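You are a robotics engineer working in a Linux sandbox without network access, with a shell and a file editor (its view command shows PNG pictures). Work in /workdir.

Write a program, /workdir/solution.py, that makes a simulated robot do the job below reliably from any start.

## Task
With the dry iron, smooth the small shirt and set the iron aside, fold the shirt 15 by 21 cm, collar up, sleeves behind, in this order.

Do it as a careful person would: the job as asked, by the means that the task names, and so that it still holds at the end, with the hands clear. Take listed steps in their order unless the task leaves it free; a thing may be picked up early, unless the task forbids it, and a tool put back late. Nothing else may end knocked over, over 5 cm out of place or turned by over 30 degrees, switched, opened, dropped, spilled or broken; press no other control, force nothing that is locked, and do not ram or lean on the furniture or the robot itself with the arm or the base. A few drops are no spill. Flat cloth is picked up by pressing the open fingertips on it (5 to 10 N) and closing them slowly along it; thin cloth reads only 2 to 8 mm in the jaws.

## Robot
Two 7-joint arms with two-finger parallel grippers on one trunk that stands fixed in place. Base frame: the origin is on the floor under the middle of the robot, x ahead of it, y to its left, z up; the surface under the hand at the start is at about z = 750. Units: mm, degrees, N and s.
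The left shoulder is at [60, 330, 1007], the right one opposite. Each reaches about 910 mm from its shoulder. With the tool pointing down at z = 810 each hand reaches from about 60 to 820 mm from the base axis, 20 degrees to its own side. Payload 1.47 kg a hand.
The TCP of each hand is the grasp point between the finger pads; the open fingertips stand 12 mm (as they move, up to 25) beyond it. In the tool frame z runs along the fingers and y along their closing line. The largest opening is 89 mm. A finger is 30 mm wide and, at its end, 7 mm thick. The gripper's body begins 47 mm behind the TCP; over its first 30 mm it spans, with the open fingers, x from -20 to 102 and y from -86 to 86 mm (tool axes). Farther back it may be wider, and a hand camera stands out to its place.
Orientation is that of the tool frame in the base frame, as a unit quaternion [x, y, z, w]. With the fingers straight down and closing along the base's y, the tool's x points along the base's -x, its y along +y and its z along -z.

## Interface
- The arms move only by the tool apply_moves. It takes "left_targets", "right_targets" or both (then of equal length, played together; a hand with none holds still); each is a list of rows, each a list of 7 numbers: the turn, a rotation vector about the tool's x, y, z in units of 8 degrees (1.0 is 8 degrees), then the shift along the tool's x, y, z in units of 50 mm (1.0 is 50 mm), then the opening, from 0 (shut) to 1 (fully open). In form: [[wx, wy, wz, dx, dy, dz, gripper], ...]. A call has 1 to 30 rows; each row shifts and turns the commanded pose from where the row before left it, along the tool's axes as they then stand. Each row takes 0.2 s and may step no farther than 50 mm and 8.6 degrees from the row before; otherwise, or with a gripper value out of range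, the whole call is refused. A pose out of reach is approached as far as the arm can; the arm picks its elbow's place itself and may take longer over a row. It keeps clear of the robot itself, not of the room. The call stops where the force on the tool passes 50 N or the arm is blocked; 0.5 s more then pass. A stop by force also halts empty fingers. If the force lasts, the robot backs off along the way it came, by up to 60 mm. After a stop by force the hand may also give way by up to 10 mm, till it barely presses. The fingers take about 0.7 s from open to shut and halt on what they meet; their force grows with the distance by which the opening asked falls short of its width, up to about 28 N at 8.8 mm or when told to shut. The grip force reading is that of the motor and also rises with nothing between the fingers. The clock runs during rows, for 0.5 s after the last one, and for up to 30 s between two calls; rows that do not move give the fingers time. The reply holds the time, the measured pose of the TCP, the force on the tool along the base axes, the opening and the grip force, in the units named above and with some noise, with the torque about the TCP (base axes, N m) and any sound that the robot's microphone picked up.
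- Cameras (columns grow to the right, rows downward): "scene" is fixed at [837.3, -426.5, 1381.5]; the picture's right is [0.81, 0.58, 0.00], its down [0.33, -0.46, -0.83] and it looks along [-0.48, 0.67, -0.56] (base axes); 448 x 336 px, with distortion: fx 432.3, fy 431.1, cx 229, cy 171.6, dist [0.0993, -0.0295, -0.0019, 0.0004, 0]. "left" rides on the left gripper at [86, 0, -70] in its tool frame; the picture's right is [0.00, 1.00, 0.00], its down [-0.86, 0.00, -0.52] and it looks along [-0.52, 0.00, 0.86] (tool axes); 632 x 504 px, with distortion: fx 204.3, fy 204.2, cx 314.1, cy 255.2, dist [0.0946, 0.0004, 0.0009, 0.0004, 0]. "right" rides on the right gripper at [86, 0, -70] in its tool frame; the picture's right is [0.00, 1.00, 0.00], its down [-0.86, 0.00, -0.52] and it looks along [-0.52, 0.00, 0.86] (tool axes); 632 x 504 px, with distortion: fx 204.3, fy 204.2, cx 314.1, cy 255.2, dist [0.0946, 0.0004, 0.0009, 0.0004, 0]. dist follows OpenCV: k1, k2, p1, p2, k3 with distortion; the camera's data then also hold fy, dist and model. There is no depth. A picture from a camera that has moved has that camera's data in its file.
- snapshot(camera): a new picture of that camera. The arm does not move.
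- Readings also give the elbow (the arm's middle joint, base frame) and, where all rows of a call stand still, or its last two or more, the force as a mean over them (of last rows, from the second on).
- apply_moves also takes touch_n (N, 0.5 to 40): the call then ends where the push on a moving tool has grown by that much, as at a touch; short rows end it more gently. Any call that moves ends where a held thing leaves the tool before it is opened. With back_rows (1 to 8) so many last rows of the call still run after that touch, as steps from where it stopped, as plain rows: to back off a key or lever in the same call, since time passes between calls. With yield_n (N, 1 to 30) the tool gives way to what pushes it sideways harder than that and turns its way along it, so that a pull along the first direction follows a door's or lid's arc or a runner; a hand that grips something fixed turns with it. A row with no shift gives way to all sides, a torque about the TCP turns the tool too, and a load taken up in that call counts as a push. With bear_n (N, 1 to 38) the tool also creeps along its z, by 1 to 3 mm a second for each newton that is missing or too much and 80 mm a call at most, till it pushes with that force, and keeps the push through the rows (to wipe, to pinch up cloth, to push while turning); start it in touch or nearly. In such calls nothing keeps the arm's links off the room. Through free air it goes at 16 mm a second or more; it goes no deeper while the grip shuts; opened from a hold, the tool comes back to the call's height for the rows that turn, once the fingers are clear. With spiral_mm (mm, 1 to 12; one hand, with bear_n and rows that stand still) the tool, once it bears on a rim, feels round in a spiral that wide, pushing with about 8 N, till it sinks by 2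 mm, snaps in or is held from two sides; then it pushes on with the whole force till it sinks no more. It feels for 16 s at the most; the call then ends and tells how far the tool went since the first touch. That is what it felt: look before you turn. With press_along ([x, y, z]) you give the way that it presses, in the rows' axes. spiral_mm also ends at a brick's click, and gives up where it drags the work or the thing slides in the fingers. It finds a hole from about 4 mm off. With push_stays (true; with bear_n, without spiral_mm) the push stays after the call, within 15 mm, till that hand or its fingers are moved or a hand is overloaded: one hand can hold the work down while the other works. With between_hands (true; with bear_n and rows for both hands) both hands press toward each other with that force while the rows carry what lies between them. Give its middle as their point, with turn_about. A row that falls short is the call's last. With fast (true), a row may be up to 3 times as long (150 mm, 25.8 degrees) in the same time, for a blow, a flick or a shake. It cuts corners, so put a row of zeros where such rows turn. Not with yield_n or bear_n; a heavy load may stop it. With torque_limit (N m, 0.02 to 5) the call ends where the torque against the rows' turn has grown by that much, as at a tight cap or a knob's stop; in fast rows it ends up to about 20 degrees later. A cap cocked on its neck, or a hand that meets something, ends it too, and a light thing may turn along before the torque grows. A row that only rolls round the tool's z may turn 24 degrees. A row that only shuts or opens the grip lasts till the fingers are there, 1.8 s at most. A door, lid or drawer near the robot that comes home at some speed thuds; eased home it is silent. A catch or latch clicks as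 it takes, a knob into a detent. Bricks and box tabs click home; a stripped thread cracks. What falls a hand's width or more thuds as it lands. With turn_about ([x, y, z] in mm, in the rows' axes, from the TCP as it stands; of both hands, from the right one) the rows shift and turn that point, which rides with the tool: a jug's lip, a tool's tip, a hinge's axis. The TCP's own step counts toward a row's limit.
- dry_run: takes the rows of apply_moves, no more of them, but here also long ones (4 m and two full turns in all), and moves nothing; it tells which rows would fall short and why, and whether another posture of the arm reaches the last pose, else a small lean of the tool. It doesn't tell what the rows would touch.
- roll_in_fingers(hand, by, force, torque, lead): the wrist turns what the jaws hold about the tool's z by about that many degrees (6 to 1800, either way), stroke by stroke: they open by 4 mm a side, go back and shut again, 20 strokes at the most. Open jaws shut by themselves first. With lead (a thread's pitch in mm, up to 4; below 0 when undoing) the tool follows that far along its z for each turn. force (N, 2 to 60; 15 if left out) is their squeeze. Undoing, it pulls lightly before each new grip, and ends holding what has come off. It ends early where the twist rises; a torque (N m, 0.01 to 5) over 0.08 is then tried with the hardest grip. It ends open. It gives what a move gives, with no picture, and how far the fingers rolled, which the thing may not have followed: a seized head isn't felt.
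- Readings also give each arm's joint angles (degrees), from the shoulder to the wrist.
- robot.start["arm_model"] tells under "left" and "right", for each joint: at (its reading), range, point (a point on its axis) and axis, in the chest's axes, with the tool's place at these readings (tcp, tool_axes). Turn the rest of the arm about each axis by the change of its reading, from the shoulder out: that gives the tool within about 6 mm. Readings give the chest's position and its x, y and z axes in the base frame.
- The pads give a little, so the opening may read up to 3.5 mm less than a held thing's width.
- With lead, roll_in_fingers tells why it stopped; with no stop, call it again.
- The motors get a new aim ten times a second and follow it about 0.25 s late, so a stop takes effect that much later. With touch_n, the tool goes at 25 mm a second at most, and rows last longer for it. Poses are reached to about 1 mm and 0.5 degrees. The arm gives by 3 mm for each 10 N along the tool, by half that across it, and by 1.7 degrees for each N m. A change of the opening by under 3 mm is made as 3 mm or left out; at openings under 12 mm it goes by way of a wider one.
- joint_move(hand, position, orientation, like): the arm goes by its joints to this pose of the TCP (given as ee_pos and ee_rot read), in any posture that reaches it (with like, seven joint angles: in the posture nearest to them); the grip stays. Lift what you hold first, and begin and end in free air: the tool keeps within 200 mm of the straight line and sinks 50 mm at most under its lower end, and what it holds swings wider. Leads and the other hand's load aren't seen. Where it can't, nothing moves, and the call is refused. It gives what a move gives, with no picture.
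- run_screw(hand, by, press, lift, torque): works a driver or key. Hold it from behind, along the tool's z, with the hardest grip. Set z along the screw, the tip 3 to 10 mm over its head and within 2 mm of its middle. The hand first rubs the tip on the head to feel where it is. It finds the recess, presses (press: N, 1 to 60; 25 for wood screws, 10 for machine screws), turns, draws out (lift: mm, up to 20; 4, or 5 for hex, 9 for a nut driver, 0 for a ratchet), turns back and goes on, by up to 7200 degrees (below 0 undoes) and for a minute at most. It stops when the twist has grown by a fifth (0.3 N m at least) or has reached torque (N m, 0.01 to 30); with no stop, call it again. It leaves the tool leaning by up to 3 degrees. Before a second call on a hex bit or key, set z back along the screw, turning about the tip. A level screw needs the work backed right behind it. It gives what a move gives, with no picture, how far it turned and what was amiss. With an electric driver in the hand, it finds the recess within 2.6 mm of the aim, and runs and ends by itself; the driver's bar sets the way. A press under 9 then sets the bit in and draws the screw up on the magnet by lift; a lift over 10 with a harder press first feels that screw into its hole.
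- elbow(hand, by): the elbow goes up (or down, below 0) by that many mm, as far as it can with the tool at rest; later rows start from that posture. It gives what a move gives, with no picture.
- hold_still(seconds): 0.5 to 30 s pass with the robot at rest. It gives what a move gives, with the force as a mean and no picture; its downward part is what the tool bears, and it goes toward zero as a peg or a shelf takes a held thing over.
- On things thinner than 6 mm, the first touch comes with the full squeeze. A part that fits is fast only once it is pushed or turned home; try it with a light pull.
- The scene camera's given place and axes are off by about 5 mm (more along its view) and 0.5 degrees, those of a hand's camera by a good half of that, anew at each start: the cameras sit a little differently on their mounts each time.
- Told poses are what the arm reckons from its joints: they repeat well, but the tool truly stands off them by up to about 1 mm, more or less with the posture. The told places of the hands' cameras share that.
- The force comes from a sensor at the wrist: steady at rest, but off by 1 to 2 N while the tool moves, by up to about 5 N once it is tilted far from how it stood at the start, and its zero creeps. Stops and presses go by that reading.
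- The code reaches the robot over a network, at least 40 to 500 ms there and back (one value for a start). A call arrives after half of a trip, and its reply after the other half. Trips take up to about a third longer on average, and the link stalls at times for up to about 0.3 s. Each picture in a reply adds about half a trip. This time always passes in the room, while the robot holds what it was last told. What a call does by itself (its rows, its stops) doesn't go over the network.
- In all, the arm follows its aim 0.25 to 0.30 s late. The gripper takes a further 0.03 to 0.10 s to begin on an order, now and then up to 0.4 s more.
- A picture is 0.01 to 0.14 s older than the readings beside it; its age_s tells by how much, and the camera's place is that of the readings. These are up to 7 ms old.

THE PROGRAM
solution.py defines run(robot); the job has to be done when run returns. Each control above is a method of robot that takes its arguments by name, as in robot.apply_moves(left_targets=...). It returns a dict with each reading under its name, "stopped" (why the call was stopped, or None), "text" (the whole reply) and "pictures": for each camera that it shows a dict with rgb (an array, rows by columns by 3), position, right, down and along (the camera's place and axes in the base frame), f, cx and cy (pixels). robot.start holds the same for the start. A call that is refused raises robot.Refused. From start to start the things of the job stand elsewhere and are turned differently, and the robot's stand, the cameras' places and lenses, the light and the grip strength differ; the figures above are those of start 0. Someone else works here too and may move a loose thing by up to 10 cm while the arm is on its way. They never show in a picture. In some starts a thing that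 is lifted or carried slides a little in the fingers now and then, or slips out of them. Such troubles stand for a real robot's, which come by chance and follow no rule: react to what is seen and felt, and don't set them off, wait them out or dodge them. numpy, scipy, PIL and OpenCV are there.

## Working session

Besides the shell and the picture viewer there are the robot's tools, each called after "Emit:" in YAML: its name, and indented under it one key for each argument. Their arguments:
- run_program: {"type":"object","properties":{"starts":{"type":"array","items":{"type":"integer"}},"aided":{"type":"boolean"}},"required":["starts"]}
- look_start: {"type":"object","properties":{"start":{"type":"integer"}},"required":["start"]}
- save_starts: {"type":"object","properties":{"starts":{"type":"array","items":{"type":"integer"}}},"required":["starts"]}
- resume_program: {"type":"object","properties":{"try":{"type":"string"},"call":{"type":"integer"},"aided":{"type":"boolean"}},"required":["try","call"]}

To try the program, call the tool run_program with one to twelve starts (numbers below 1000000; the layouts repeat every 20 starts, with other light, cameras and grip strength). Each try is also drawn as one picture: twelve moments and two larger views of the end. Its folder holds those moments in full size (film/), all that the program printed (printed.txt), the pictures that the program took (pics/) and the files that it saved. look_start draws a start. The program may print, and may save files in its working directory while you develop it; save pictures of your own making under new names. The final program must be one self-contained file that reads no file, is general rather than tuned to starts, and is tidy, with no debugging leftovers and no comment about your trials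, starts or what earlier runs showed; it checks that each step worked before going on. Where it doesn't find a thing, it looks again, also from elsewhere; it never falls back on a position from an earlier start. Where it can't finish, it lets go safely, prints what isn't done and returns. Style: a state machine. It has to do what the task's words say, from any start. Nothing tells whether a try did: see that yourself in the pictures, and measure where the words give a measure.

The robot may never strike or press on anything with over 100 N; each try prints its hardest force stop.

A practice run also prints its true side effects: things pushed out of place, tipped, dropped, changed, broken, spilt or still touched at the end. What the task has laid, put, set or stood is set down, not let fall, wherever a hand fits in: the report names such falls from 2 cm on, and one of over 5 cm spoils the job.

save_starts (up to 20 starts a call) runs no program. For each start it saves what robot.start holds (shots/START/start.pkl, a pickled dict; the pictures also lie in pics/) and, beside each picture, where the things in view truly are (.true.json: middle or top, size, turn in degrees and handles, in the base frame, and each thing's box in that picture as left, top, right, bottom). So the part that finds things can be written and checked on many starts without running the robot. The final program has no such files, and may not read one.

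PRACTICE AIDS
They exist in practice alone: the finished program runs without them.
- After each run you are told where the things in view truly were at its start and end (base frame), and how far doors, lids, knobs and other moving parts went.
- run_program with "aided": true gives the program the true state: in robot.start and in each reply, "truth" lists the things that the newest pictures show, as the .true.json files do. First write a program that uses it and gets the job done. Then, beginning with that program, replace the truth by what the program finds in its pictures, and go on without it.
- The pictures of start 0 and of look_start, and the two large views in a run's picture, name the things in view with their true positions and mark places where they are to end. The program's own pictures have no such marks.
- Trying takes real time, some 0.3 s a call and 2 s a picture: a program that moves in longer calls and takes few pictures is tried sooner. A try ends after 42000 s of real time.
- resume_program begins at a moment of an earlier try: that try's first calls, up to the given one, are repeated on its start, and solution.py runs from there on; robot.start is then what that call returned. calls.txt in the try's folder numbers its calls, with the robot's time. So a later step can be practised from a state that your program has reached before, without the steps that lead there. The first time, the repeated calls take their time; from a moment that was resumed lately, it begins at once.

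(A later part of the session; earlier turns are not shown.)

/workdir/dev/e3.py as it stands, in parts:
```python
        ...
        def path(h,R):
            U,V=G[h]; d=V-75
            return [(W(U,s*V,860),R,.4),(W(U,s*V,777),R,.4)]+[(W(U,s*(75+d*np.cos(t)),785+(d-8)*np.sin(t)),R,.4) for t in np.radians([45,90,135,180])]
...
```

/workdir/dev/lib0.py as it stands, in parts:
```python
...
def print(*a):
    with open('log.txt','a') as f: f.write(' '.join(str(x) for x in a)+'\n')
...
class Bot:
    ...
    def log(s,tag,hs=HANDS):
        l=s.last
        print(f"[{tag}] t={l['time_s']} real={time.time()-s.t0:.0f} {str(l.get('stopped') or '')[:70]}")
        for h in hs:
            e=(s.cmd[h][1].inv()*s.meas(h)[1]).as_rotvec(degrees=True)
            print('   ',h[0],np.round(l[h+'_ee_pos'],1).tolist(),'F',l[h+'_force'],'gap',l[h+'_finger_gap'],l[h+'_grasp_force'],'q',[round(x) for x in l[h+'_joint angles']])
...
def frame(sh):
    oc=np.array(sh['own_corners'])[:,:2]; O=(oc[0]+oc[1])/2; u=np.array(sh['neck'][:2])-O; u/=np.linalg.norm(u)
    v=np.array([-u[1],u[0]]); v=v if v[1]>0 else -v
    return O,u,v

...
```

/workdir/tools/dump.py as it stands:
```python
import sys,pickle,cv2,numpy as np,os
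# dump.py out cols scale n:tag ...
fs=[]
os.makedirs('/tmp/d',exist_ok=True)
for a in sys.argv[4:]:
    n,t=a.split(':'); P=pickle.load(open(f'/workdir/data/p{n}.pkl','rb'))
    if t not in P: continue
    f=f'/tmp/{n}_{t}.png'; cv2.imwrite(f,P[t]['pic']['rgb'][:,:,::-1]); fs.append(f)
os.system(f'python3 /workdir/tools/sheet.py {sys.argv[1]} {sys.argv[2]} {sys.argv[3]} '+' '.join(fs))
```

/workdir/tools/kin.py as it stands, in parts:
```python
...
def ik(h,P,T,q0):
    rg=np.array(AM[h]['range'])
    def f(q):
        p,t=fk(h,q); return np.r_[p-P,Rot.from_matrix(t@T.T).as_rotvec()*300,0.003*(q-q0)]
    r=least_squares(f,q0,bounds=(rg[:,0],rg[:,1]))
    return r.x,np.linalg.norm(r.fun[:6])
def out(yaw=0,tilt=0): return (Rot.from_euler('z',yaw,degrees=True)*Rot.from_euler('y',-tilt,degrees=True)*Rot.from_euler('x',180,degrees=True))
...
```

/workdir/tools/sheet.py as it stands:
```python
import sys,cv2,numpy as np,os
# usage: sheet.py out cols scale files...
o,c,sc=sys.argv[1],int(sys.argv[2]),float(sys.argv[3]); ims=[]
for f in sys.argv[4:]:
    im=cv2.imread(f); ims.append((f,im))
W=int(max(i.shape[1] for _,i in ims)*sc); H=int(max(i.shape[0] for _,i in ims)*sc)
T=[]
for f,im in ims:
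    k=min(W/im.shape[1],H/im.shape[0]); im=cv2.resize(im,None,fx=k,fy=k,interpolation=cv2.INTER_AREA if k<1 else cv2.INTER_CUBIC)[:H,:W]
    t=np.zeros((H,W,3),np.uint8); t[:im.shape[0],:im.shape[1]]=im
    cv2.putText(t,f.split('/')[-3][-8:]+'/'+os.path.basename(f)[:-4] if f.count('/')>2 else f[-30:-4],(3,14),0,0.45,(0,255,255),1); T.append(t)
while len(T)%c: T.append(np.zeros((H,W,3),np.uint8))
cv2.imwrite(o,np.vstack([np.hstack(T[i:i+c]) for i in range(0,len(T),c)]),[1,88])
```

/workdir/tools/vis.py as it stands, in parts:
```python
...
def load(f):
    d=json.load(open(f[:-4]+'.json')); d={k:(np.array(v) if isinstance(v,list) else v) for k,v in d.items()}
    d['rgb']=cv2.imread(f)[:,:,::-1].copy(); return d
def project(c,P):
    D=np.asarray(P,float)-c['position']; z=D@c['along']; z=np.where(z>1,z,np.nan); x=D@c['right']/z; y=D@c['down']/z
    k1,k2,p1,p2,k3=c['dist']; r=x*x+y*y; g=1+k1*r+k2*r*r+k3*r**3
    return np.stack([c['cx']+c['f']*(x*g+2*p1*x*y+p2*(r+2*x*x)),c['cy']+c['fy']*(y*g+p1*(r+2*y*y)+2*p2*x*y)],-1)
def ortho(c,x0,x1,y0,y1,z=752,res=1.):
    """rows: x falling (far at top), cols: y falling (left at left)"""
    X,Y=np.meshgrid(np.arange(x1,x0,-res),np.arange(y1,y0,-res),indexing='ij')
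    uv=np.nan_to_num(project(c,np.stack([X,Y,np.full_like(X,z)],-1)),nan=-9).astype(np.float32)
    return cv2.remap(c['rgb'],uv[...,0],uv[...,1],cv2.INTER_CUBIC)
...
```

View /workdir/out/s.jpg

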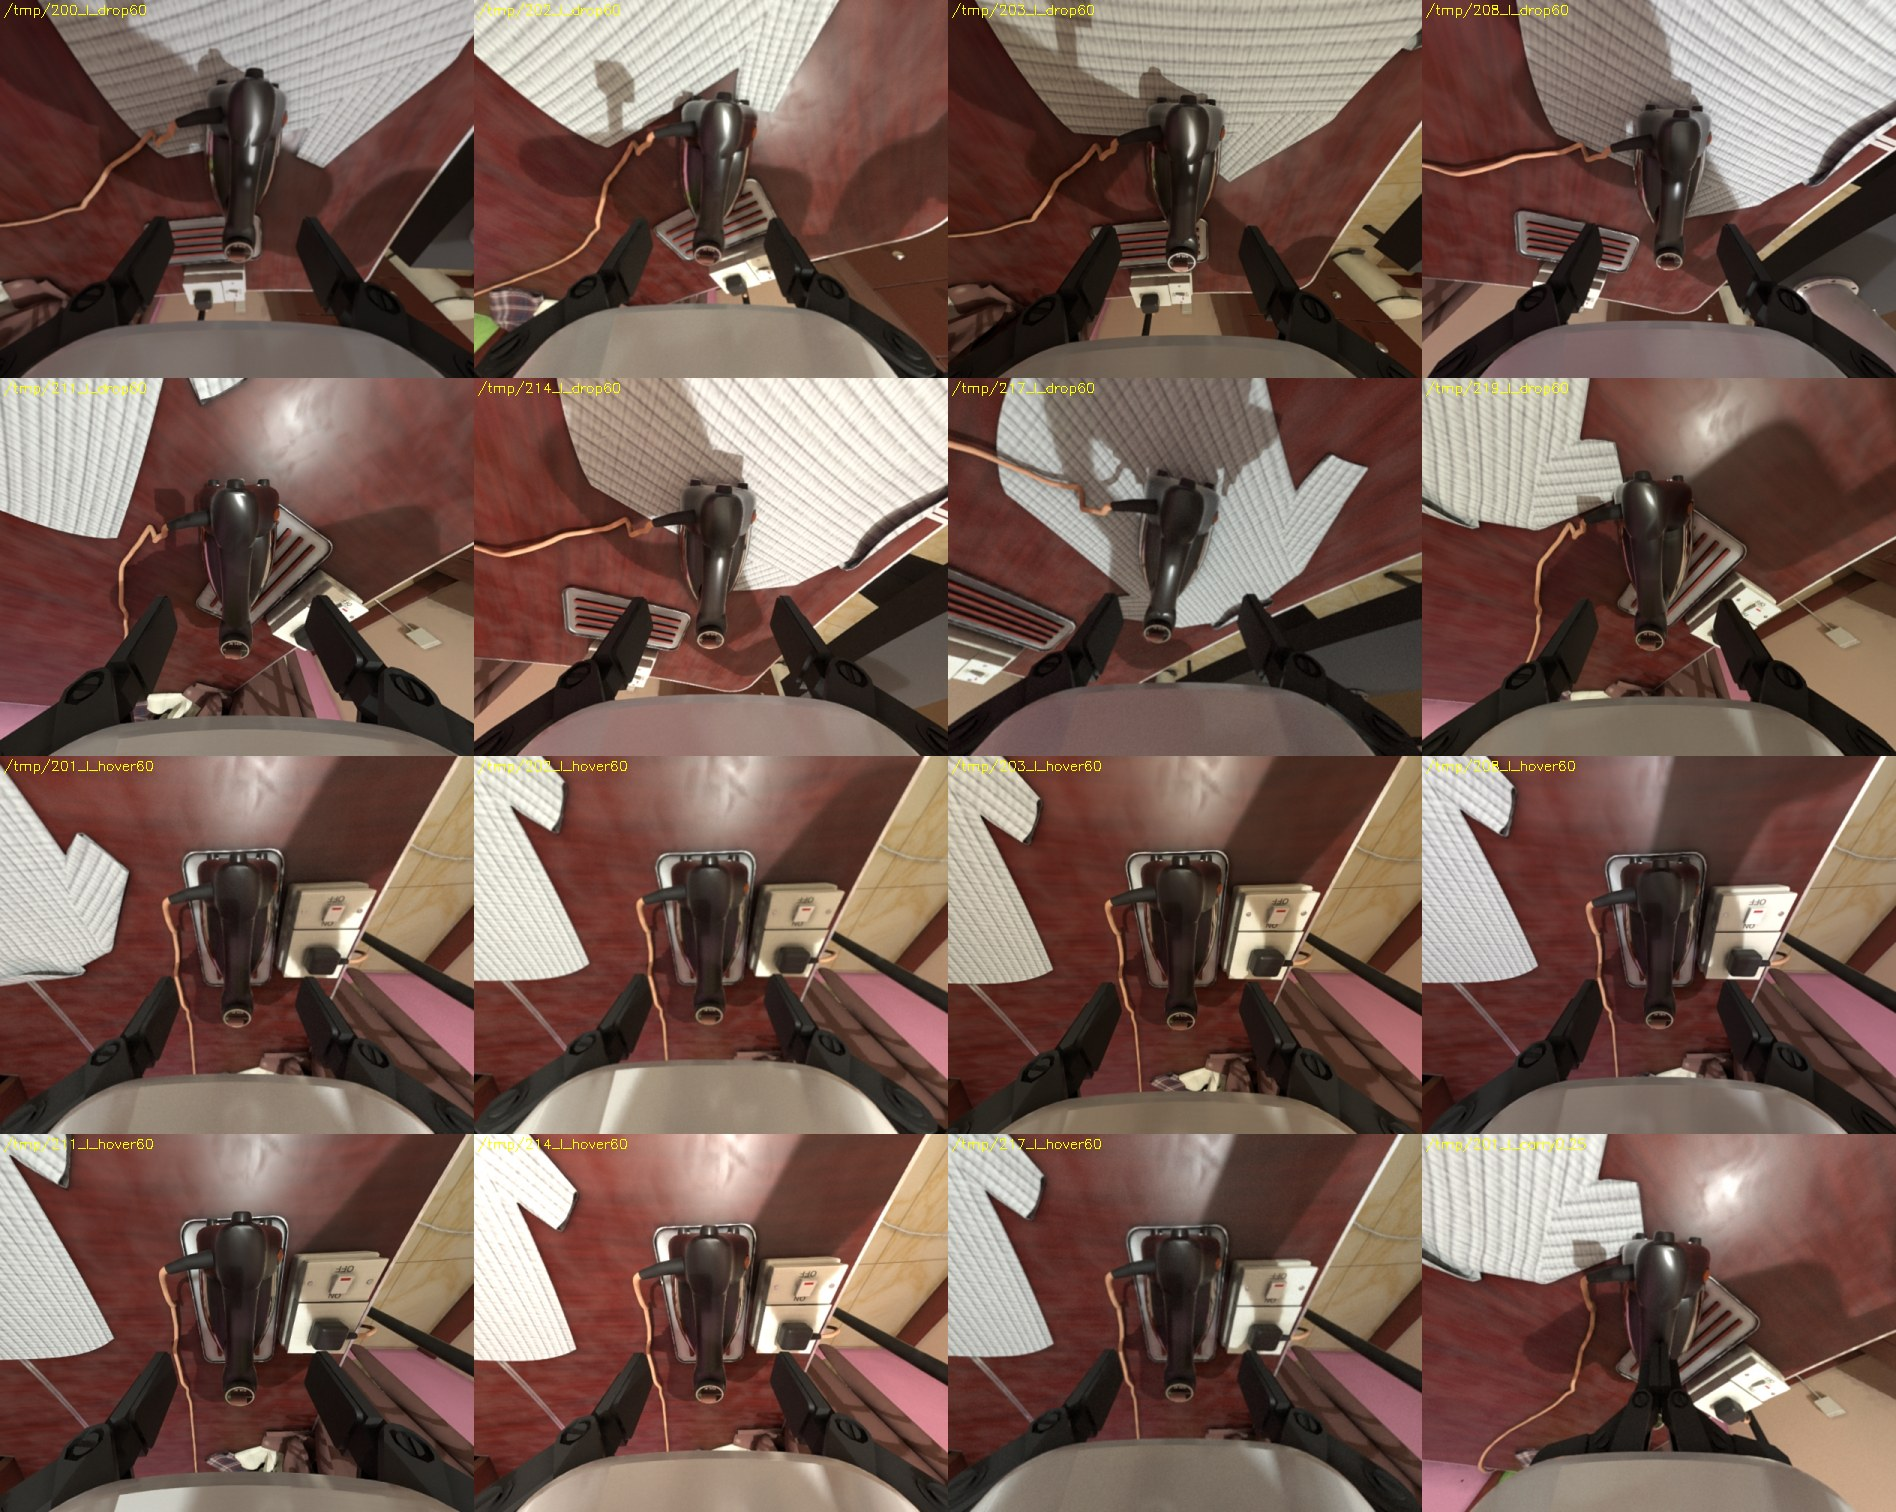

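```bash
cd /workdir
cat > /tmp/a.py <<'E'
import sys; sys.path.insert(0,'/workdir/tools')
from vis import *
def th(tr,n):
    for t in tr:
        if t['name']==n: return t
def orthoI(c,h,yaw,z,x0=-120,x1=160,w=100,res=.5):
    A,B=np.meshgrid(np.arange(x1,x0,-res),np.arange(w,-w,-res),indexing='ij'); a=np.radians(yaw)
    P=np.stack([h[0]+A*np.cos(a)-B*np.sin(a),h[1]+A*np.sin(a)+B*np.cos(a),np.full_like(A,z)],-1)
    uv=np.nan_to_num(project(c,P),nan=-9).astype(np.float32); im=cv2.remap(c['rgb'],uv[...,0],uv[...,1],cv2.INTER_CUBIC)
    im=(255*(im/255.)**0.6).astype(np.uint8)[:,:,::-1].copy()
    for x in range(-100,160,20):
        for y in range(-80,100,20): cv2.circle(im,(int((w-y)/res),int((x1-x)/res)),2 if x==0 or y==0 else 1,(0,255,0),-1)
    return im
ims=[]
for n,t,z in ((200,'l_over',875),(200,'l_over',790),(200,'l_over',757),(200,'l_hover60',845),(217,'l_drop',785),(217,'l_drop',860),(214,'l_hover140',790),(214,'l_hover60',875)):
    d=pickle.load(open(f'/workdir/data/p{n}.pkl','rb'))[t]; c={k:np.array(v) if isinstance(v,list) else v for k,v in d['pic'].items()}
    I=th(d['truth'],'dry iron'); ims.append(orthoI(c,I['handles'][0],I['yaw'],z)); print(n,t,np.round(c['position']-I['handles'][0]),I['handles'],I['yaw'])
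cv2.imwrite('/workdir/out/o.jpg',np.vstack([np.hstack(ims[:4]),np.hstack(ims[4:])]))
print({k:type(v) for k,v in d['pic'].items()})
E
python3 /tmp/a.py
```

```text
200 l_over [-53.  -1. 243.] [[594.0, 352.0, 861.0]] 0.0
200 l_over [-53.  -1. 243.] [[594.0, 352.0, 861.0]] 0.0
200 l_over [-53.  -1. 243.] [[594.0, 352.0, 861.0]] 0.0
200 l_hover60 [-90.  -1. 129.] [[594.0, 352.0, 861.0]] 0.0
217 l_drop [ 60. -74. 214.] [[606.0, 46.0, 854.0]] 126.0
217 l_drop [ 60. -74. 214.] [[606.0, 46.0, 854.0]] 126.0
214 l_hover140 [-90.  -1. 210.] [[694.0, 252.0, 861.0]] 0.0
214 l_hover60 [-90.  -1. 130.] [[694.0, 252.0, 861.0]] 0.0
{'position': <class 'numpy.ndarray'>, 'right': <class 'numpy.ndarray'>, 'down': <class 'numpy.ndarray'>, 'along': <class 'numpy.ndarray'>, 'f': <class 'float'>, 'cx': <class 'float'>, 'cy': <class 'float'>, 'fy': <class 'float'>, 'dist': <class 'numpy.ndarray'>, 'model': <class 'str'>, 'age_s': <class 'float'>, 'rgb': <class 'numpy.ndarray'>}
```

View /workdir/out/o.jpg

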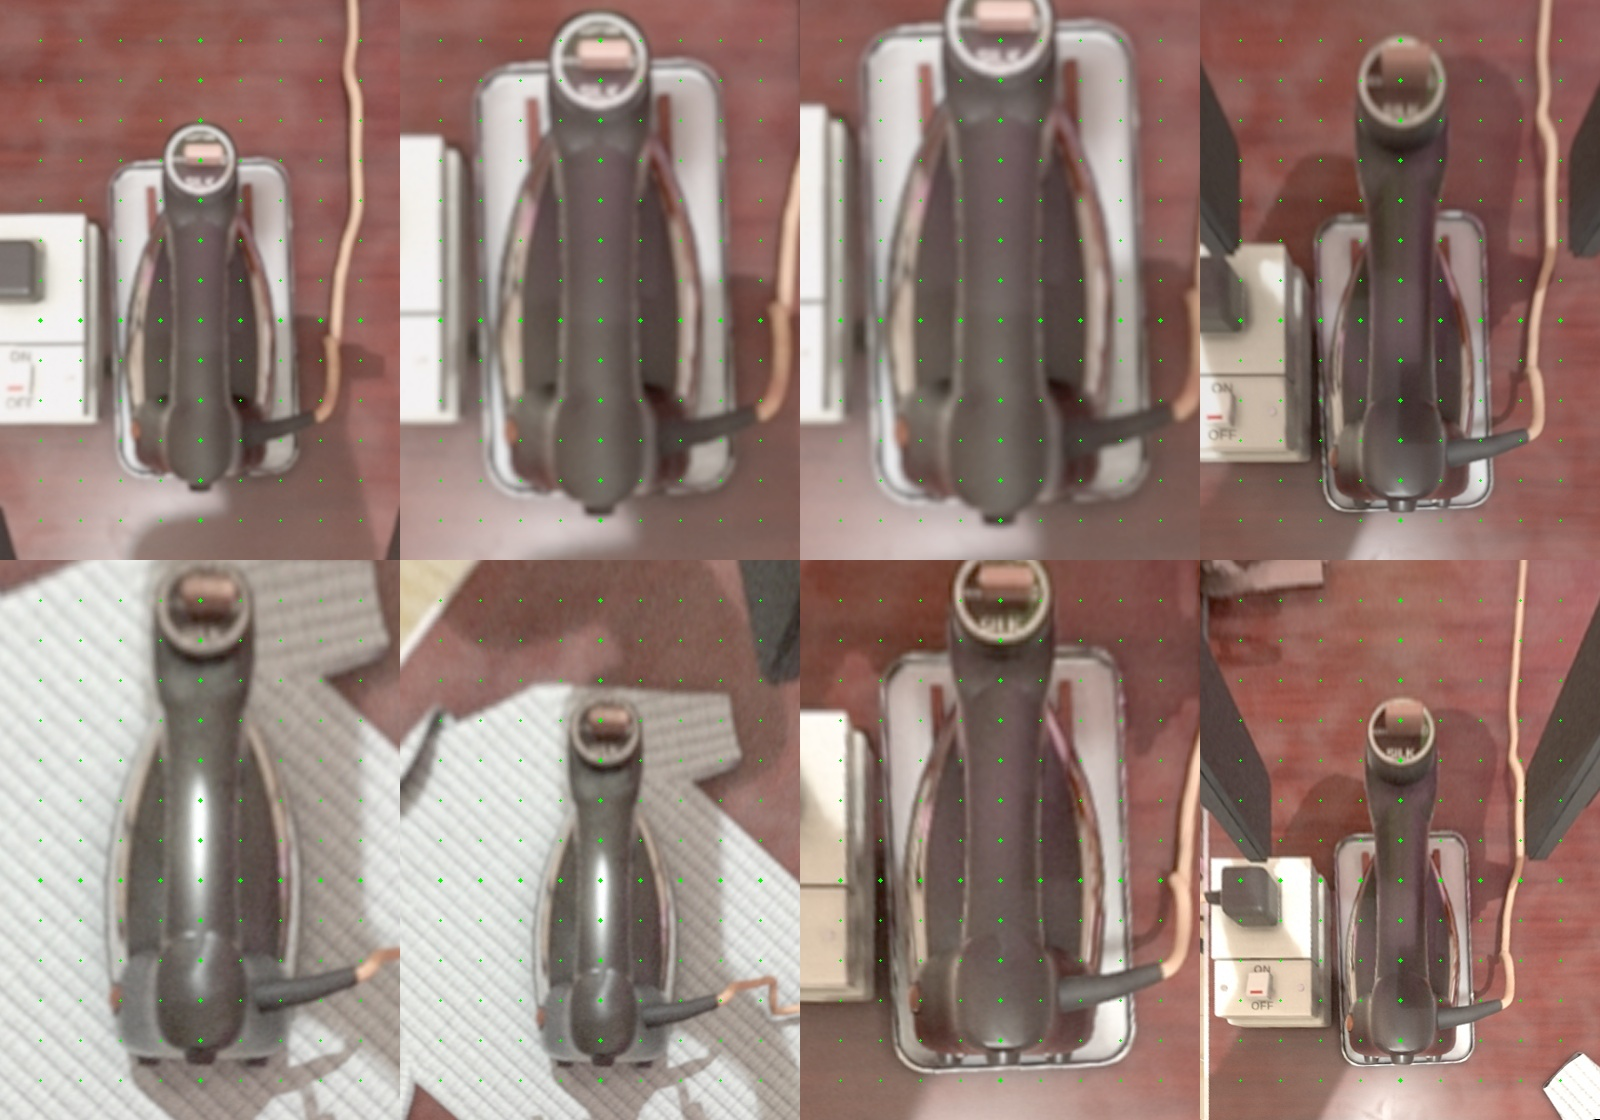

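```bash
cd /workdir; cat > tools/data.py <<'E'
import pickle,glob,re,numpy as np
def th(tr,n):
    for t in tr or []:
        if t['name']==n: return t
def items(pat,files='/workdir/data/p*.pkl'):
    for f in sorted(glob.glob(files)):
        n=re.findall(r'p(\w+)\.pkl',f)[0]
        for t,d in pickle.load(open(f,'rb')).items():
            if re.fullmatch(pat,t): yield n,t,d['pic'],d['truth'],d['state']
def tile(ims,c):
    H=max(i.shape[0] for i in ims); W=max(i.shape[1] for i in ims); T=[]
    for i in ims:
        t=np.zeros((H,W,3),np.uint8); t[:i.shape[0],:i.shape[1]]=i if i.ndim==3 else i[...,None]; T.append(t)
    while len(T)%c: T.append(np.zeros((H,W,3),np.uint8))
    return np.vstack([np.hstack(T[i:i+c]) for i in range(0,len(T),c)])
E
cat > /tmp/a.py <<'E'
import sys; sys.path.insert(0,'/workdir/tools')
from vis import *; from data import *
ims=[]
for n,t,c,tr,st in items('r_centre'):
    if n not in('200','205','214','217'): continue
    s=th(tr,'small shirt')['centre']; o=ortho(c,s[0]-300,s[0]+300,s[1]-350,s[1]+350,753,1.6).astype(float)
    q=(o[...,0]-o[...,1])/(o[...,0]+o[...,1]+10); ims+=[o[:,:,::-1].astype(np.uint8),np.clip(255-(q+.05)*500,0,255).astype(np.uint8)]
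    print(n,np.percentile(q[150:220,180:260],[2,50,98]).round(2),np.median(q[:25]).round(2))
for n,t,c,tr,st in items('l_restA'):
    if n not in('200','211','214','217'): continue
    s=th(tr,'iron rest')['centre']; o=ortho(c,s[0]-300,s[0]+300,s[1]-400,s[1]+300,757,1.6).astype(float)
    q=(o[...,0]-o[...,1])/(o[...,0]+o[...,1]+10); ims+=[o[:,:,::-1].astype(np.uint8),np.clip(255-(q+.05)*500,0,255).astype(np.uint8)]
cv2.imwrite('/workdir/out/o.jpg',tile(ims,4))
E
python3 /tmp/a.py
```

```text
200 [-0.02 -0.02 -0.01] 0.0
205 [-0.02 -0.01 -0.01] 0.0
214 [0.02 0.03 0.04] 0.0
217 [-0.02 -0.01 -0.  ] 0.0
```

View /workdir/out/o.jpg

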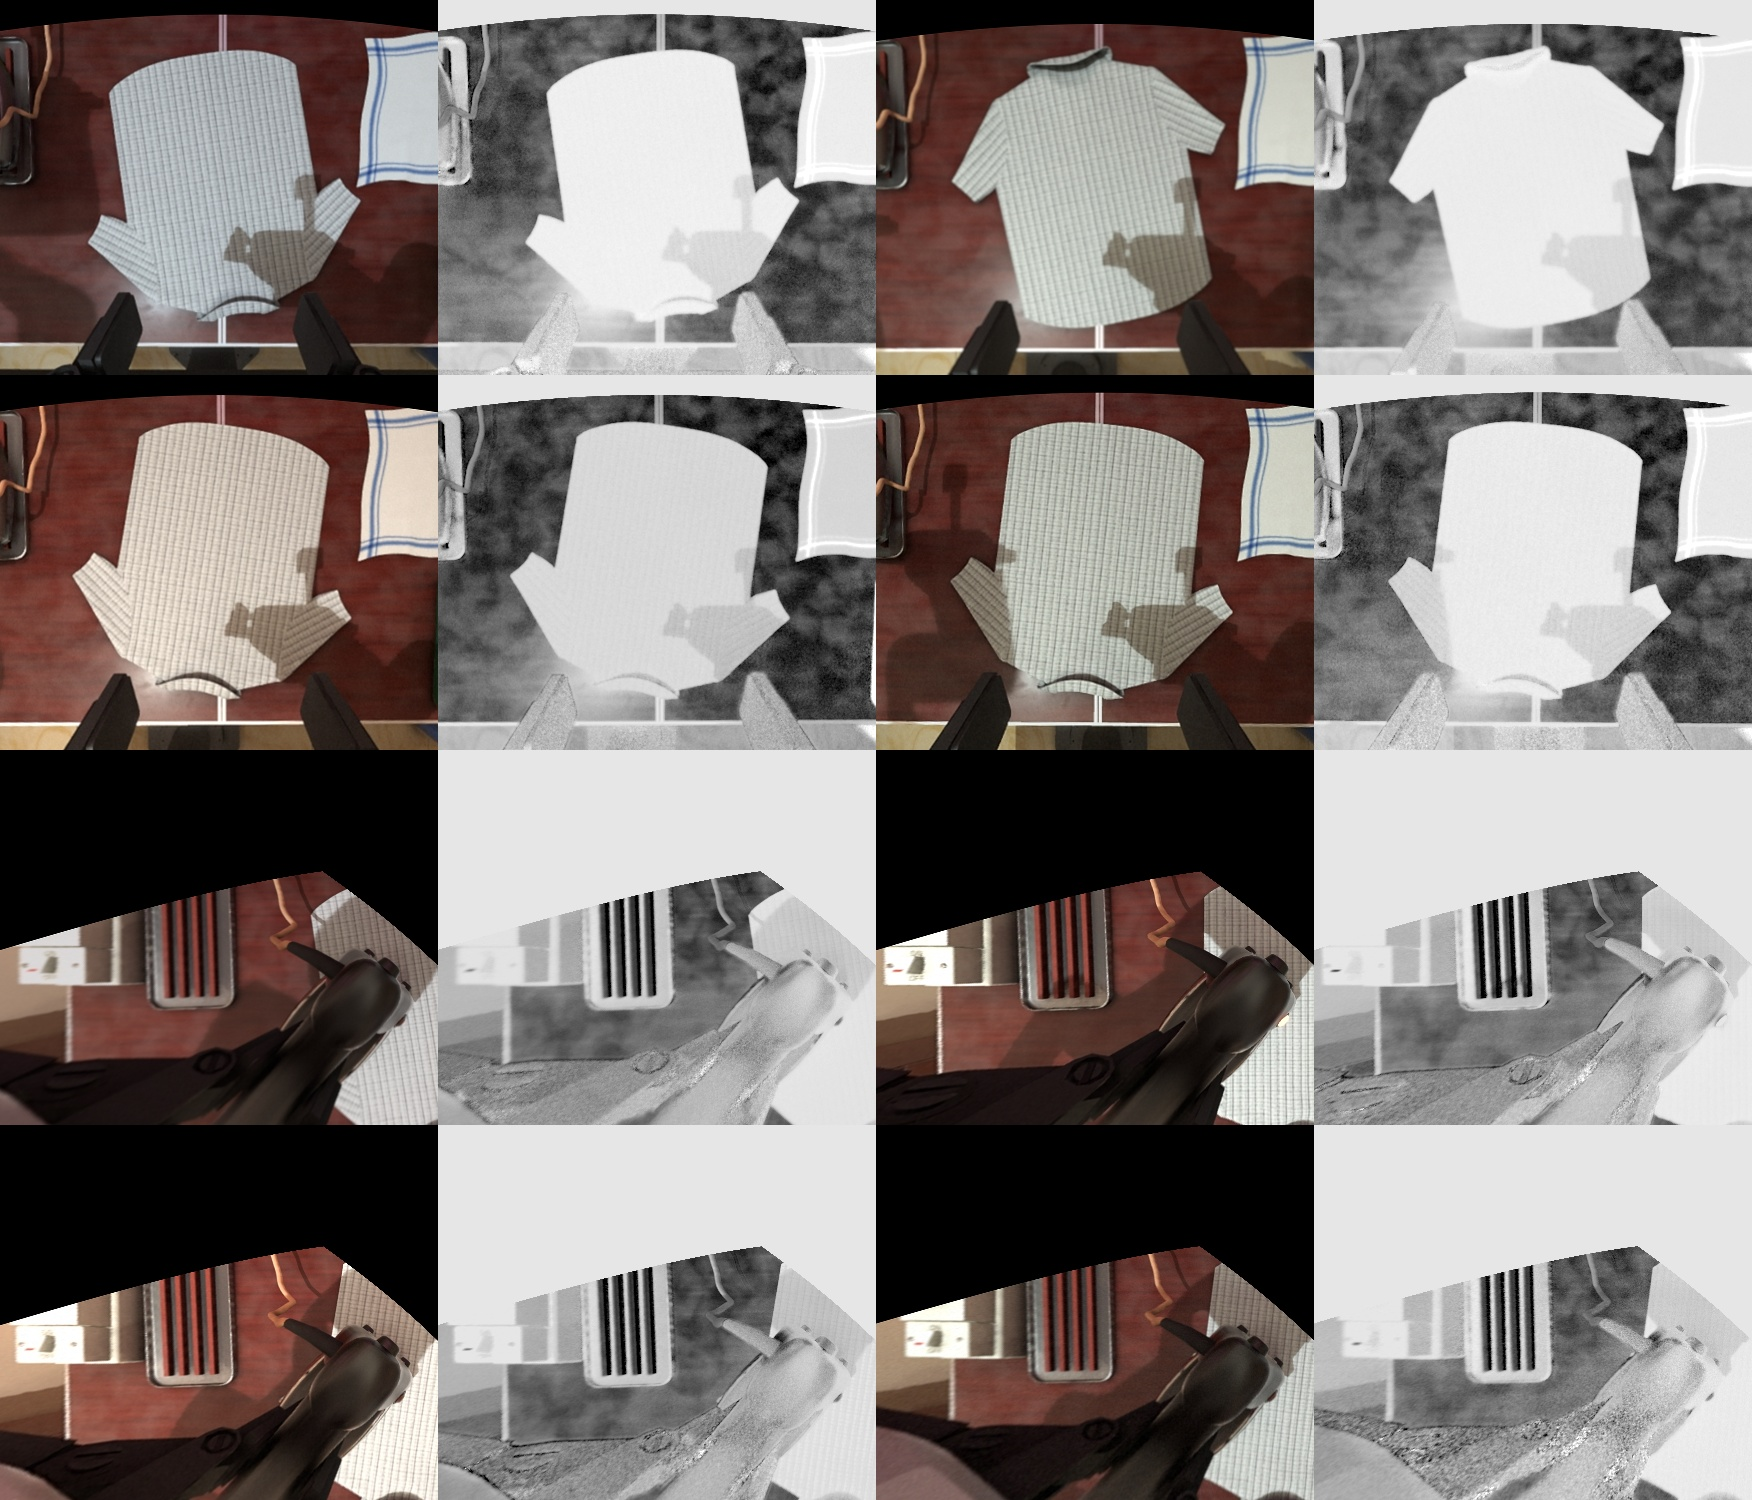

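```bash
cd /workdir
cat > /tmp/k.py <<'E'
import sys; sys.path.insert(0,'/workdir/tools')
from kin import *
np.set_printoptions(precision=1,suppress=True)
rows=[]
for z in (776,850,930):
  for yaw,tilt in ((0,0),(90,0),(0,15),(0,30),(-40,20),(-90,-16),(55,20),(-90,16),(-170,-15)):
    T=out(yaw,tilt).as_matrix(); lo,hi=550,950; q0=np.array([0,60,0,60,0,60,yaw*1.])
    for _ in range(9):
        m=(lo+hi)/2; q,e=ik('left',np.array([60+m,330,z]),T,q0)
        if e<0.5: lo=m; ql=q
        else: hi=m
    rows.append((np.array([lo,0,z-1007.]),T[:,2],(z,yaw,tilt,round(lo))))
def f(x): return [np.linalg.norm(p-x[0]*t+[0,0,x[2]])-x[1] for p,t,_ in rows]
r=least_squares(f,[245,730,0]); print(r.x)
for (p,t,k),e in zip(rows,r.fun): print(k,round(e,1),end='; ')
E
python3 /tmp/k.py
```

```text
[237.3 724.2   4.6]
(776, 0, 0, 725) 0.9; (776, 90, 0, 725) 0.9; (776, 0, 15, 786) 0.4; (776, 0, 30, 836) -6.6; (776, -40, 20, 785) 0.7; (776, -90, -16, 722) 0.7; (776, 55, 20, 769) 1.1; (776, -90, 16, 722) 0.7; (776, -170, -15, 785) 0.6; (850, 0, 0, 719) -0.4; (850, 90, 0, 719) -0.4; (850, 0, 15, 784) 2.1; (850, 0, 30, 838) -2.6; (850, -40, 20, 783) 1.8; (850, -90, -16, 716) -0.8; (850, 55, 20, 766) 2.2; (850, -90, 16, 716) -0.8; (850, -170, -15, 782) 1.5; (930, 0, 0, 702) -2.7; (930, 90, 0, 702) -2.7; (930, 0, 15, 771) 2.6; (930, 0, 30, 830) 0.0; (930, -40, 20, 771) 2.5; (930, -90, -16, 702) -2.6; (930, 55, 20, 753) 1.3; (930, -90, 16, 702) -2.6; (930, -170, -15, 770) 2.1; 
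```

```bash
mkdir -p /workdir/src; cd /workdir; cat > src/a_head.py <<'E'
"""Iron a small shirt, set the iron back on its rest, and fold the shirt to 15 by 21 cm.

Lengths are in mm and angles in degrees. A place on the table is a complex number, x + iy in
the base frame. The job is a state machine (class Job); it finds things with the hand cameras.
"""
from collections import namedtuple

import cv2
import numpy as np
from scipy import ndimage
from scipy.spatial.transform import Rotation

TABLE_Z = 750
PACKET_WIDTH, PACKET_LENGTH = 150, 210


# ---------------------------------------------------------------- geometry

def way(angle):
    """The unit step along a heading."""
    return np.exp(1j * np.radians(angle))


def wrap(angle):
    return (angle + 180) % 360 - 180


def xyz(place, z):
    place = np.asarray(place)
    return np.stack(np.broadcast_arrays(place.real, place.imag, z), -1).astype(float)


def mirrored(half):
    """A closed outline from its half on one side of the real axis."""
    half = np.array(half)
    return np.r_[half, half[::-1].conj()]


def spaced(line, step):
    """Points along a broken line, at most `step` apart."""
    pieces = [np.linspace(a, b, int(np.ceil(abs(b - a) / step)), endpoint=False)
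              for a, b in zip(line[:-1], line[1:])]
    return np.concatenate(pieces + [line[-1:]])


class Frame(namedtuple("Frame", "origin heading")):
    """How a thing lies on the table. Its own coordinates are u + iv, with u along the heading."""

    def at(self, own):
        return self.origin + np.asarray(own) * way(self.heading)

    def own(self, place):
        return (place - self.origin) / way(self.heading)

    def shifted(self, by):
        return Frame(self.origin + by, self.heading)


class Grid:
    """Square cells on the table, around a frame's origin. Rows run along u, columns along v."""

    def __init__(self, frame, half_u, half_v, cell):
        self.frame, self.cell = frame, cell
        self.u = np.arange(-(half_u // cell), half_u // cell + 1) * cell
        self.v = np.arange(-(half_v // cell), half_v // cell + 1) * cell
        self.own = self.u[:, None] + 1j * self.v
        self.places = frame.at(self.own)

    def index(self, places):
        """Fractional rows and columns of these places."""
        own = (self.frame.own(places) - self.own[0, 0]) / self.cell
        return own.real, own.imag

    def filled(self, outline):
        rows, columns = self.index(outline)
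        mask = np.zeros(self.own.shape, np.uint8)
        cv2.fillPoly(mask, [np.round(np.c_[columns, rows] * 16).astype(np.int32)], 1, shift=4)
        return mask > 0

    def distance_to(self, mask):
        return ndimage.distance_transform_edt(~mask) * self.cell

    def without_thin(self, mask, width):
        """The mask without its parts that are narrower than `width`."""
        size = int(width // self.cell) | 1
        disc = cv2.getStructuringElement(cv2.MORPH_ELLIPSE, (size, size))
        return cv2.morphologyEx(mask.astype(np.uint8), cv2.MORPH_OPEN, disc) > 0


# ---------------------------------------------------------------- the things' shapes

# The shirt lies face down; u runs from its middle to the collar.
SHIRT = mirrored([-215, -215 + 46j, -211 + 80j, -204 + 103j, -192 + 131j, -175 + 154j, 34 + 156j,
                  20 + 195j, 59 + 223j, 172 + 131j, 200 + 60j, 206])
SHIRT_RADIUS = 233
COLLAR = mirrored([178, 186 + 68j, 210 + 68j])

# The iron, from the point of its handle over which it balances; u runs to the nose.
SOLE = mirrored([-80 + 44j, -30 + 52j, 20 + 50j, 70 + 36j, 110 + 17j, 138])
IRON_BODY = mirrored([-90 + 48j, -30 + 58j, 20 + 56j, 70 + 42j, 110 + 23j, 144])
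DIAL_U, DIAL_RADIUS = 79, 15
DIAL_HEIGHT, GRIP_HEIGHT = 119, 97
CORD_OUTLET = -50 - 87j

# The iron's rest, from where the iron's balance point belongs.
REST = mirrored([-90 + 68j, 146 + 68j])
REST_RAILS = [mirrored([-68 + 4j, 124 + 4j]) + 1j * v for v in (-37.5, -12.5, 12.5, 37.5)]
REST_TOP = TABLE_Z + 9
E
cat > src/b_vision.py <<'E'


# ---------------------------------------------------------------- seeing

# What the open gripper, or the gripper with the iron in it, hides in its camera (column, row).
BEHIND_OPEN_GRIPPER = [(0, 455), (85, 375), (140, 360), (195, 278), (232, 278), (246, 325),
                       (215, 420), (415, 420), (384, 325), (398, 278), (435, 278), (490, 360),
                       (545, 375), (632, 455), (632, 504), (0, 504)]
BEHIND_HELD_IRON = [(0, 490), (120, 385), (215, 330), (225, 235), (140, 245), (140, 195),
                    (225, 165), (235, 105), (315, 80), (395, 105), (410, 200), (410, 330),
                    (510, 385), (632, 490), (632, 504), (0, 504)]
RED = 0.16


class View:
    """One picture. The table is red; cloth and metal are not, in light or in shadow."""

    def __init__(self, picture, hidden):
        self.camera = picture
        rgb = cv2.GaussianBlur(picture["rgb"].astype(np.float32), (0, 0), 0.7)
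        r, g = rgb[..., 0], rgb[..., 1]
        self.redness = (r - g) / (r + g + 10)
        self.light = np.log(r + 10)
        covered = cv2.fillPoly(np.zeros(r.shape, np.uint8), [np.array(hidden)], 1) > 0
        self.redness[covered] = self.light[covered] = np.nan

    def sample(self, layer, places, z):
        """The layer's values where these points appear; NaN where they are not in view."""
        c = self.camera
        rays = xyz(places, z) - c["position"]
        depth = np.maximum(rays @ c["along"], 1)
        x, y = rays @ c["right"] / depth, rays @ c["down"] / depth
        k1, k2, p1, p2, k3 = c["dist"]
        r2 = x * x + y * y
        radial = 1 + r2 * (k1 + r2 * (k2 + r2 * k3))
        columns = c["cx"] + c["f"] * (x * radial + 2 * p1 * x * y + p2 * (r2 + 2 * x * x))
        rows = c["cy"] + c["fy"] * (y * radial + p1 * (r2 + 2 * y * y) + 2 * p2 * x * y)
        return ndimage.map_coordinates(layer, [rows, columns], order=1, cval=np.nan)

    def slide(self, place, z, to_z):
        """Where the line of sight through a point passes another height."""
        x, y, height = self.camera["position"]
        foot = complex(x, y)
        return foot + (place - foot) * (height - to_z) / (height - z)


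def redness(views, places, z):
    """Glare on the table moves with the camera, so the reddest view counts."""
    return np.fmax.reduce([view.sample(view.redness, places, z) for view in views])


def paleness(views, places, z):
    """1 on cloth or metal, -1 on the bare table, 0 where nothing is seen."""
    return np.nan_to_num(np.clip((RED - redness(views, places, z)) / 0.06, -1, 1))


def best_match(grid, values, pattern, headings, radius):
    """The frame in which `pattern(grid, frame)` agrees best with the values on the grid."""
    patch = Grid(Frame(0, grid.frame.heading), radius, radius, grid.cell)
    best = (-np.inf, None)
    for heading in headings:
        kernel = pattern(patch, Frame(0, heading)).astype(np.float32)
        score = cv2.filter2D(values.astype(np.float32), -1, kernel / abs(kernel).sum(),
                             borderType=cv2.BORDER_CONSTANT)
        if score.max() > best[0]:
            best = (score.max(), Frame(grid.places.flat[score.argmax()], heading))
    return best


def rimmed(grid, inside, width):
    """+1 in a band inside a shape's edge, -1 in a band outside it."""
    return (1.0 * (inside & (grid.distance_to(~inside) <= width))
            - (~inside & (grid.distance_to(inside) <= width)))


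def fit_shirt(views, shirt, part=lambda own: True):
    """Fit the shirt's outline, or a part of it, to the edges near it.

    Returns the frame and the share of the outline's points that have an edge within 6 mm.
    """
    line = spaced(SHIRT, 8)
    points, steps = (line[1:] + line[:-1]) / 2, np.diff(line)
    chosen = part(points) & ((points.real < COLLAR[0].real) | (abs(points.imag) > 80))
    points, outward = points[chosen], (1j * steps / abs(steps))[chosen]
    offsets = np.arange(-24, 25)
    for tolerance in (12, 6, 4):
        across = shirt.at(points[:, None] + outward[:, None] * offsets)
        pale = paleness(views, across, TABLE_Z + 3)
        drop = ndimage.correlate1d(pale, np.r_[np.ones(6), 0, -np.ones(6)] / 12, mode="nearest")
        error = offsets[np.argmax(drop - 0.01 * abs(offsets), axis=1)]
        found = drop.max(axis=1) > 0.6
        if found.sum() < 15:
            return shirt, 0
        slopes = np.c_[outward.real, outward.imag, (1j * points * outward.conj()).real]
        step = np.zeros(3)
        for _ in range(8):
            weight = found / np.hypot(1, (error - slopes @ step) / tolerance) ** 2
            step = np.linalg.lstsq(slopes * weight[:, None], error * weight, rcond=None)[0]
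        shirt = Frame(shirt.at(complex(*step[:2])), wrap(shirt.heading + np.degrees(step[2])))
    return shirt, np.mean(found & (abs(error - slopes @ step) < 6))


def find_shirt(views, near):
    """The shirt lying open, or None."""
    grid = Grid(Frame(near, 0), 480, 480, 6)
    _, shirt = best_match(grid, paleness(views, grid.places, TABLE_Z + 3),
                          lambda patch, frame: rimmed(patch, patch.filled(frame.at(SHIRT)), 30),
                          range(-180, 180, 6), SHIRT_RADIUS + 36)
    shirt, share = fit_shirt(views, shirt)
    return shirt if share > 0.6 else None


def find_table_edge(views, near):
    """The x of the table's edge on the robot's side."""
    grid = Grid(Frame(near, 0), 450, 330, 3)
    red = redness(views, grid.places, TABLE_Z)
    share = (red > RED + 0.04).sum(axis=1) / np.maximum(np.isfinite(red).sum(axis=1), 1)
    beyond = np.flatnonzero((share < 0.1) & (grid.u < -100))
    return near.real + grid.u[beyond.max() + 1 if len(beyond) else 0]


def find_other_things(views, grid, shirt):
    """The cells on which something other than the shirt lies or stands."""
    pale = paleness(views, grid.places, TABLE_Z + 3) > 0
    return grid.without_thin(pale & (grid.distance_to(grid.filled(shirt.at(SHIRT))) > 8), 22)


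def find_cloth(views, grid, table_edge, z):
    """The cells of the piece of cloth that covers most of the grid's middle."""
    pale = (paleness(views, grid.places, z) > 0) & (grid.places.real > table_edge + 3)
    pieces, _ = ndimage.label(grid.without_thin(pale, 22))
    counts = np.bincount(pieces[abs(grid.own) < 90], minlength=2)
    return pieces == counts[1:].argmax() + 1


Iron = namedtuple("Iron", "frame sole_z")


def iron_marks():
    """Points on the iron's black parts and points just beside them: (own place, height) each."""
    def row(a, b, height, count):
        return [(place, height) for place in np.linspace(a, b, count)]

    sleeve = (-55 - 35j, -47 - 68j)
    dark = row(*sleeve, 77, 8) + row(-86 - 2j, -86 + 2j, 85, 3)
    beside = (row(*np.add(sleeve, 13), 77, 8)[4:] + row(*np.subtract(sleeve, 13), 77, 8)[4:]
              + row(-96 - 4j, -96 + 4j, 85, 3))
    for side in (1j, -1j):
        dark += (row(-60 + 10 * side, 55 + 10 * side, 108, 8)
                 + row(-76 + 10 * side, -74 + 32 * side, 35, 4)
                 + row(-70 + 34 * side, 20 + 27 * side, 45, 6))
        beside += (row(-94 + 14 * side, -92 + 40 * side, 35, 4)
                   + row(-70 + 53 * side, 30 + 53 * side, 25, 6)
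                   + row(50 + 25 * side, 80 + 25 * side, 108, 3))
    return [(np.array([p for p, _ in marks]), np.array([h for _, h in marks]))
            for marks in (dark, beside)]


def find_rings(view, grid, z):
    """The places that look most like the bright rim of the iron's dial."""
    light = view.sample(view.light, grid.places, z).astype(np.float32)

    def moved(by):
        shift = np.float32([[1, 0, -by.imag / grid.cell], [0, 1, -by.real / grid.cell]])
        return cv2.warpAffine(light, shift, light.shape[::-1], borderValue=np.nan)

    score = np.zeros_like(light)
    for spoke in way(np.arange(0, 360, 15)):
        flanks = np.maximum(moved(spoke * (DIAL_RADIUS - 4.5)), moved(spoke * (DIAL_RADIUS + 4.5)))
        score += np.nan_to_num(np.clip(moved(spoke * DIAL_RADIUS) - flanks, -0.1, 0.3)) / 24
    peaks = (score == ndimage.maximum_filter(score, 15)) & (score > 0.06)
    return grid.places[peaks][np.argsort(-score[peaks])[:5]]


def find_iron(view, near, radius):
    """The iron standing on its sole, or None: a dial, with the black body on one side of it."""
    ring_z = TABLE_Z + 5 + DIAL_HEIGHT
    headings = np.arange(-180, 180)[:, None, None]
    soles = TABLE_Z + np.arange(-2, 15.)[None, :, None]
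    best, iron = 0.3, None
    for ring in find_rings(view, Grid(Frame(near, 0), radius, radius, 1), ring_z):
        frames = Frame(view.slide(ring, ring_z, soles + DIAL_HEIGHT) - DIAL_U * way(headings),
                       headings)
        dark, beside = (view.sample(view.light, frames.at(own), soles + height)
                        for own, height in iron_marks())
        level = np.nanpercentile(dark, 3)
        dark, beside = (np.nan_to_num(np.clip(light - level - 0.2, 0, 0.7) / 0.7, nan=0.5)
                        for light in (dark, beside))
        score = ndimage.gaussian_filter(beside.mean(-1) - dark.mean(-1), 1.2,
                                        mode=("wrap", "nearest"))
        if score.max() > best:
            best = score.max()
            i, j = np.unravel_index(score.argmax(), score.shape)
            iron = Iron(Frame(frames.origin[i, j, 0], headings[i, 0, 0]), soles[0, j, 0])
    return iron


def find_rest(view, near, iron=None):
    """The rest within about 13 cm of where it was, or None. An iron hides the part under it."""
    def pattern(patch, frame):
        plate = patch.filled(frame.at(REST))
        rails = np.any([patch.filled(frame.at(rail)) for rail in REST_RAILS], axis=0)
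        return 1.0 * plate - 2.5 * rails - (~plate & (patch.distance_to(plate) < 16))

    grid = Grid(near, 290, 220, 2)
    pale = paleness([view], grid.places, REST_TOP - 3)
    if iron:
        pale[grid.filled(iron.at(IRON_BODY))] = 0
    score, rest = best_match(grid, pale, pattern, near.heading + np.arange(-30, 31, 3), 180)
    return rest if score > 0.2 else None
E
cat > tools/lib.py <<'E'
import sys; sys.path.insert(0,'/workdir/tools')
from data import *
import cv2,time,glob
exec(''.join(open(f).read() for f in sorted(glob.glob('/workdir/src/[a-d]_*.py'))))
TP=np.array([-175-154j,-175+154j,172+131j,172-131j,205])
def true_shirt(tr):
    t=th(tr,'small shirt'); P=np.array(t['own_corners']+[t['neck']])[:,:2]@[1,1j]
    r=((P-P.mean())*(TP-TP.mean()).conj()).sum(); r/=abs(r); return Frame(P.mean()-r*TP.mean(),np.degrees(np.angle(r)))
def true_iron(tr):
    t=th(tr,'dry iron'); h=t['handles'][0]; return Frame(complex(*h[:2])-4*way(t['yaw']),t['yaw']),h[2]-102
def err(T,F): e=T.own(F.origin); return f"{e.real:.0f},{e.imag:.0f},{wrap(F.heading-T.heading):.1f}"
E
cat > /tmp/a.py <<'E'
exec(open('/workdir/tools/lib.py').read())
for n,t,c,tr,st in items('r_.*'):
    v=View(c,BEHIND_OPEN_GRIPPER); T=true_shirt(tr); t0=time.time(); F=find_shirt([v],500-70j)
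    print(n,t,F and (err(T,F),round(fit_shirt([v],F)[1],2),round(find_table_edge([v],F.origin)-th(tr,'small shirt')['centre'][0])),round(time.time()-t0,2))
R={}
for n,t,c,tr,st in items('l_(survey|over|hover.*|drop.*)'):
    v=View(c,BEHIND_OPEN_GRIPPER); T,z=true_iron(tr); t0=time.time(); I=find_iron(v,T.origin+40,250 if 'survey' in t else 160)
    R.setdefault(n,[]).append(f"{t[2:]}:{I and err(T,I.frame)+' z%.0f'%(I.sole_z-z)}")
for n in R: print(n,' | '.join(R[n]))
print(time.time()-t0)
E
python3 /tmp/a.py
```

```text
200 r_survey ('-1,-1,-0.4', np.float64(0.84), -244) 0.27
200 r_centre ('1,-1,-0.2', np.float64(0.82), -246) 0.21
201 r_survey ('-2,-3,-0.1', np.float64(0.67), -255) 0.18
201 r_centre ('-3,-4,-0.2', np.float64(0.74), -259) 0.2
202 r_survey None 0.19
202 r_centre ('-5,-1,-0.4', np.float64(0.69), -252) 0.19
203 r_survey ('-0,-2,0.1', np.float64(0.81), -254) 0.17
203 r_centre ('-1,-1,0.1', np.float64(0.81), -253) 0.18
205 r_survey ('1,-2,0.3', np.float64(0.79), -252) 0.18
205 r_centre ('2,-1,0.1', np.float64(0.72), -254) 0.2
206 r_survey ('-8,-4,0.4', np.float64(0.66), -249) 0.18
206 r_centre ('-8,-1,0.2', np.float64(0.69), -249) 0.17
208 r_survey ('-2,-2,-0.1', np.float64(0.79), -247) 0.17
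208 r_centre ('0,-2,0.1', np.float64(0.85), -248) 0.17
211 r_survey ('-6,4,-0.1', np.float64(0.79), -249) 0.17
211 r_centre ('-5,4,-0.0', np.float64(0.86), -249) 0.19
214 r_survey ('-0,-3,0.2', np.float64(0.9), -251) 0.22
214 r_centre ('-1,-3,0.1', np.float64(0.9), -253) 0.19
217 r_survey ('-4,-1,-0.2', np.float64(0.78), -253) 0.19
217 r_centre ('-4,1,-0.2', np.float64(0.7), -256) 0.2
218 r_survey None 0.18
218 r_centre None 0.17
219 r_survey ('4,-0,0.2', np.float64(0.78), -255) 0.18
219 r_centre None 0.17
200 survey:2,1,-1.0 z5 | over:3,1,-1.0 z2 | hover140:-3,-1,1.0 z0 | hover60:-1,-1,1.0 z-2 | drop:-4,-2,0.0 z2 | drop60:-4,-1,0.0 z2
201 survey:-4,-2,0.0 z1 | over:2,-1,-1.0 z-10 | hover140:4,-0,1.0 z-7 | hover60:3,-0,1.0 z-4
202 survey:-2,2,0.0 z-11 | over:-1,3,-1.0 z-10 | hover140:6,-1,1.0 z-11 | hover60:6,-2,1.0 z-9 | drop:-3,-3,0.0 z2 | drop60:-3,-1,0.0 z0
203 survey:-1,4,0.0 z-8 | over:-6,4,-1.0 z-1 | hover140:5,-5,1.0 z-3 | hover60:4,-4,1.0 z-1 | drop:9,-1,-2.0 z-5 | drop60:8,0,-2.0 z0
205 survey:5,-3,0.0 z-1 | over:2,-4,0.0 z2
206 survey:-3,-4,3.0 z-6 | over:-3,0,0.0 z-8
208 survey:-6,-6,2.0 z-2 | over:-5,-2,-1.0 z-4 | hover140:-1,-0,1.0 z2 | hover60:7,-0,1.0 z-5 | drop:5,3,-1.0 z-3 | drop60:6,2,0.0 z-3
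211 survey:9,-8,1.0 z0 | over:6,-4,0.0 z5 | hover140:-7,2,1.0 z2 | hover60:-6,1,2.0 z2 | drop:-7,2,-1.0 z4 | drop60:-5,1,-1.0 z3
214 survey:3,-1,1.0 z-4 | over:-2,-1,0.0 z1 | hover140:1,-3,2.0 z-6 | hover60:1,-1,1.0 z-4 | drop:-1,2,0.0 z-3 | drop60:0,1,1.0 z-3
217 survey:5,-4,3.0 z-6 | over:2,0,-1.0 z-4 | hover140:-5,-5,0.0 z0 | hover60:2,-5,0.0 z-7 | drop:-3,-1,-2.0 z-4 | drop60:-3,-1,-1.0 z-4
218 survey:-5,-4,3.0 z3 | over:-6,-1,0.0 z4
219 survey:-3,3,-1.0 z-1 | over:-2,3,-1.0 z-4 | hover140:-4,-3,1.0 z2 | hover60:3,-3,1.0 z-5 | drop:2,-2,-1.0 z-1 | drop60:3,-1,-2.0 z-2
0.3449268341064453
```

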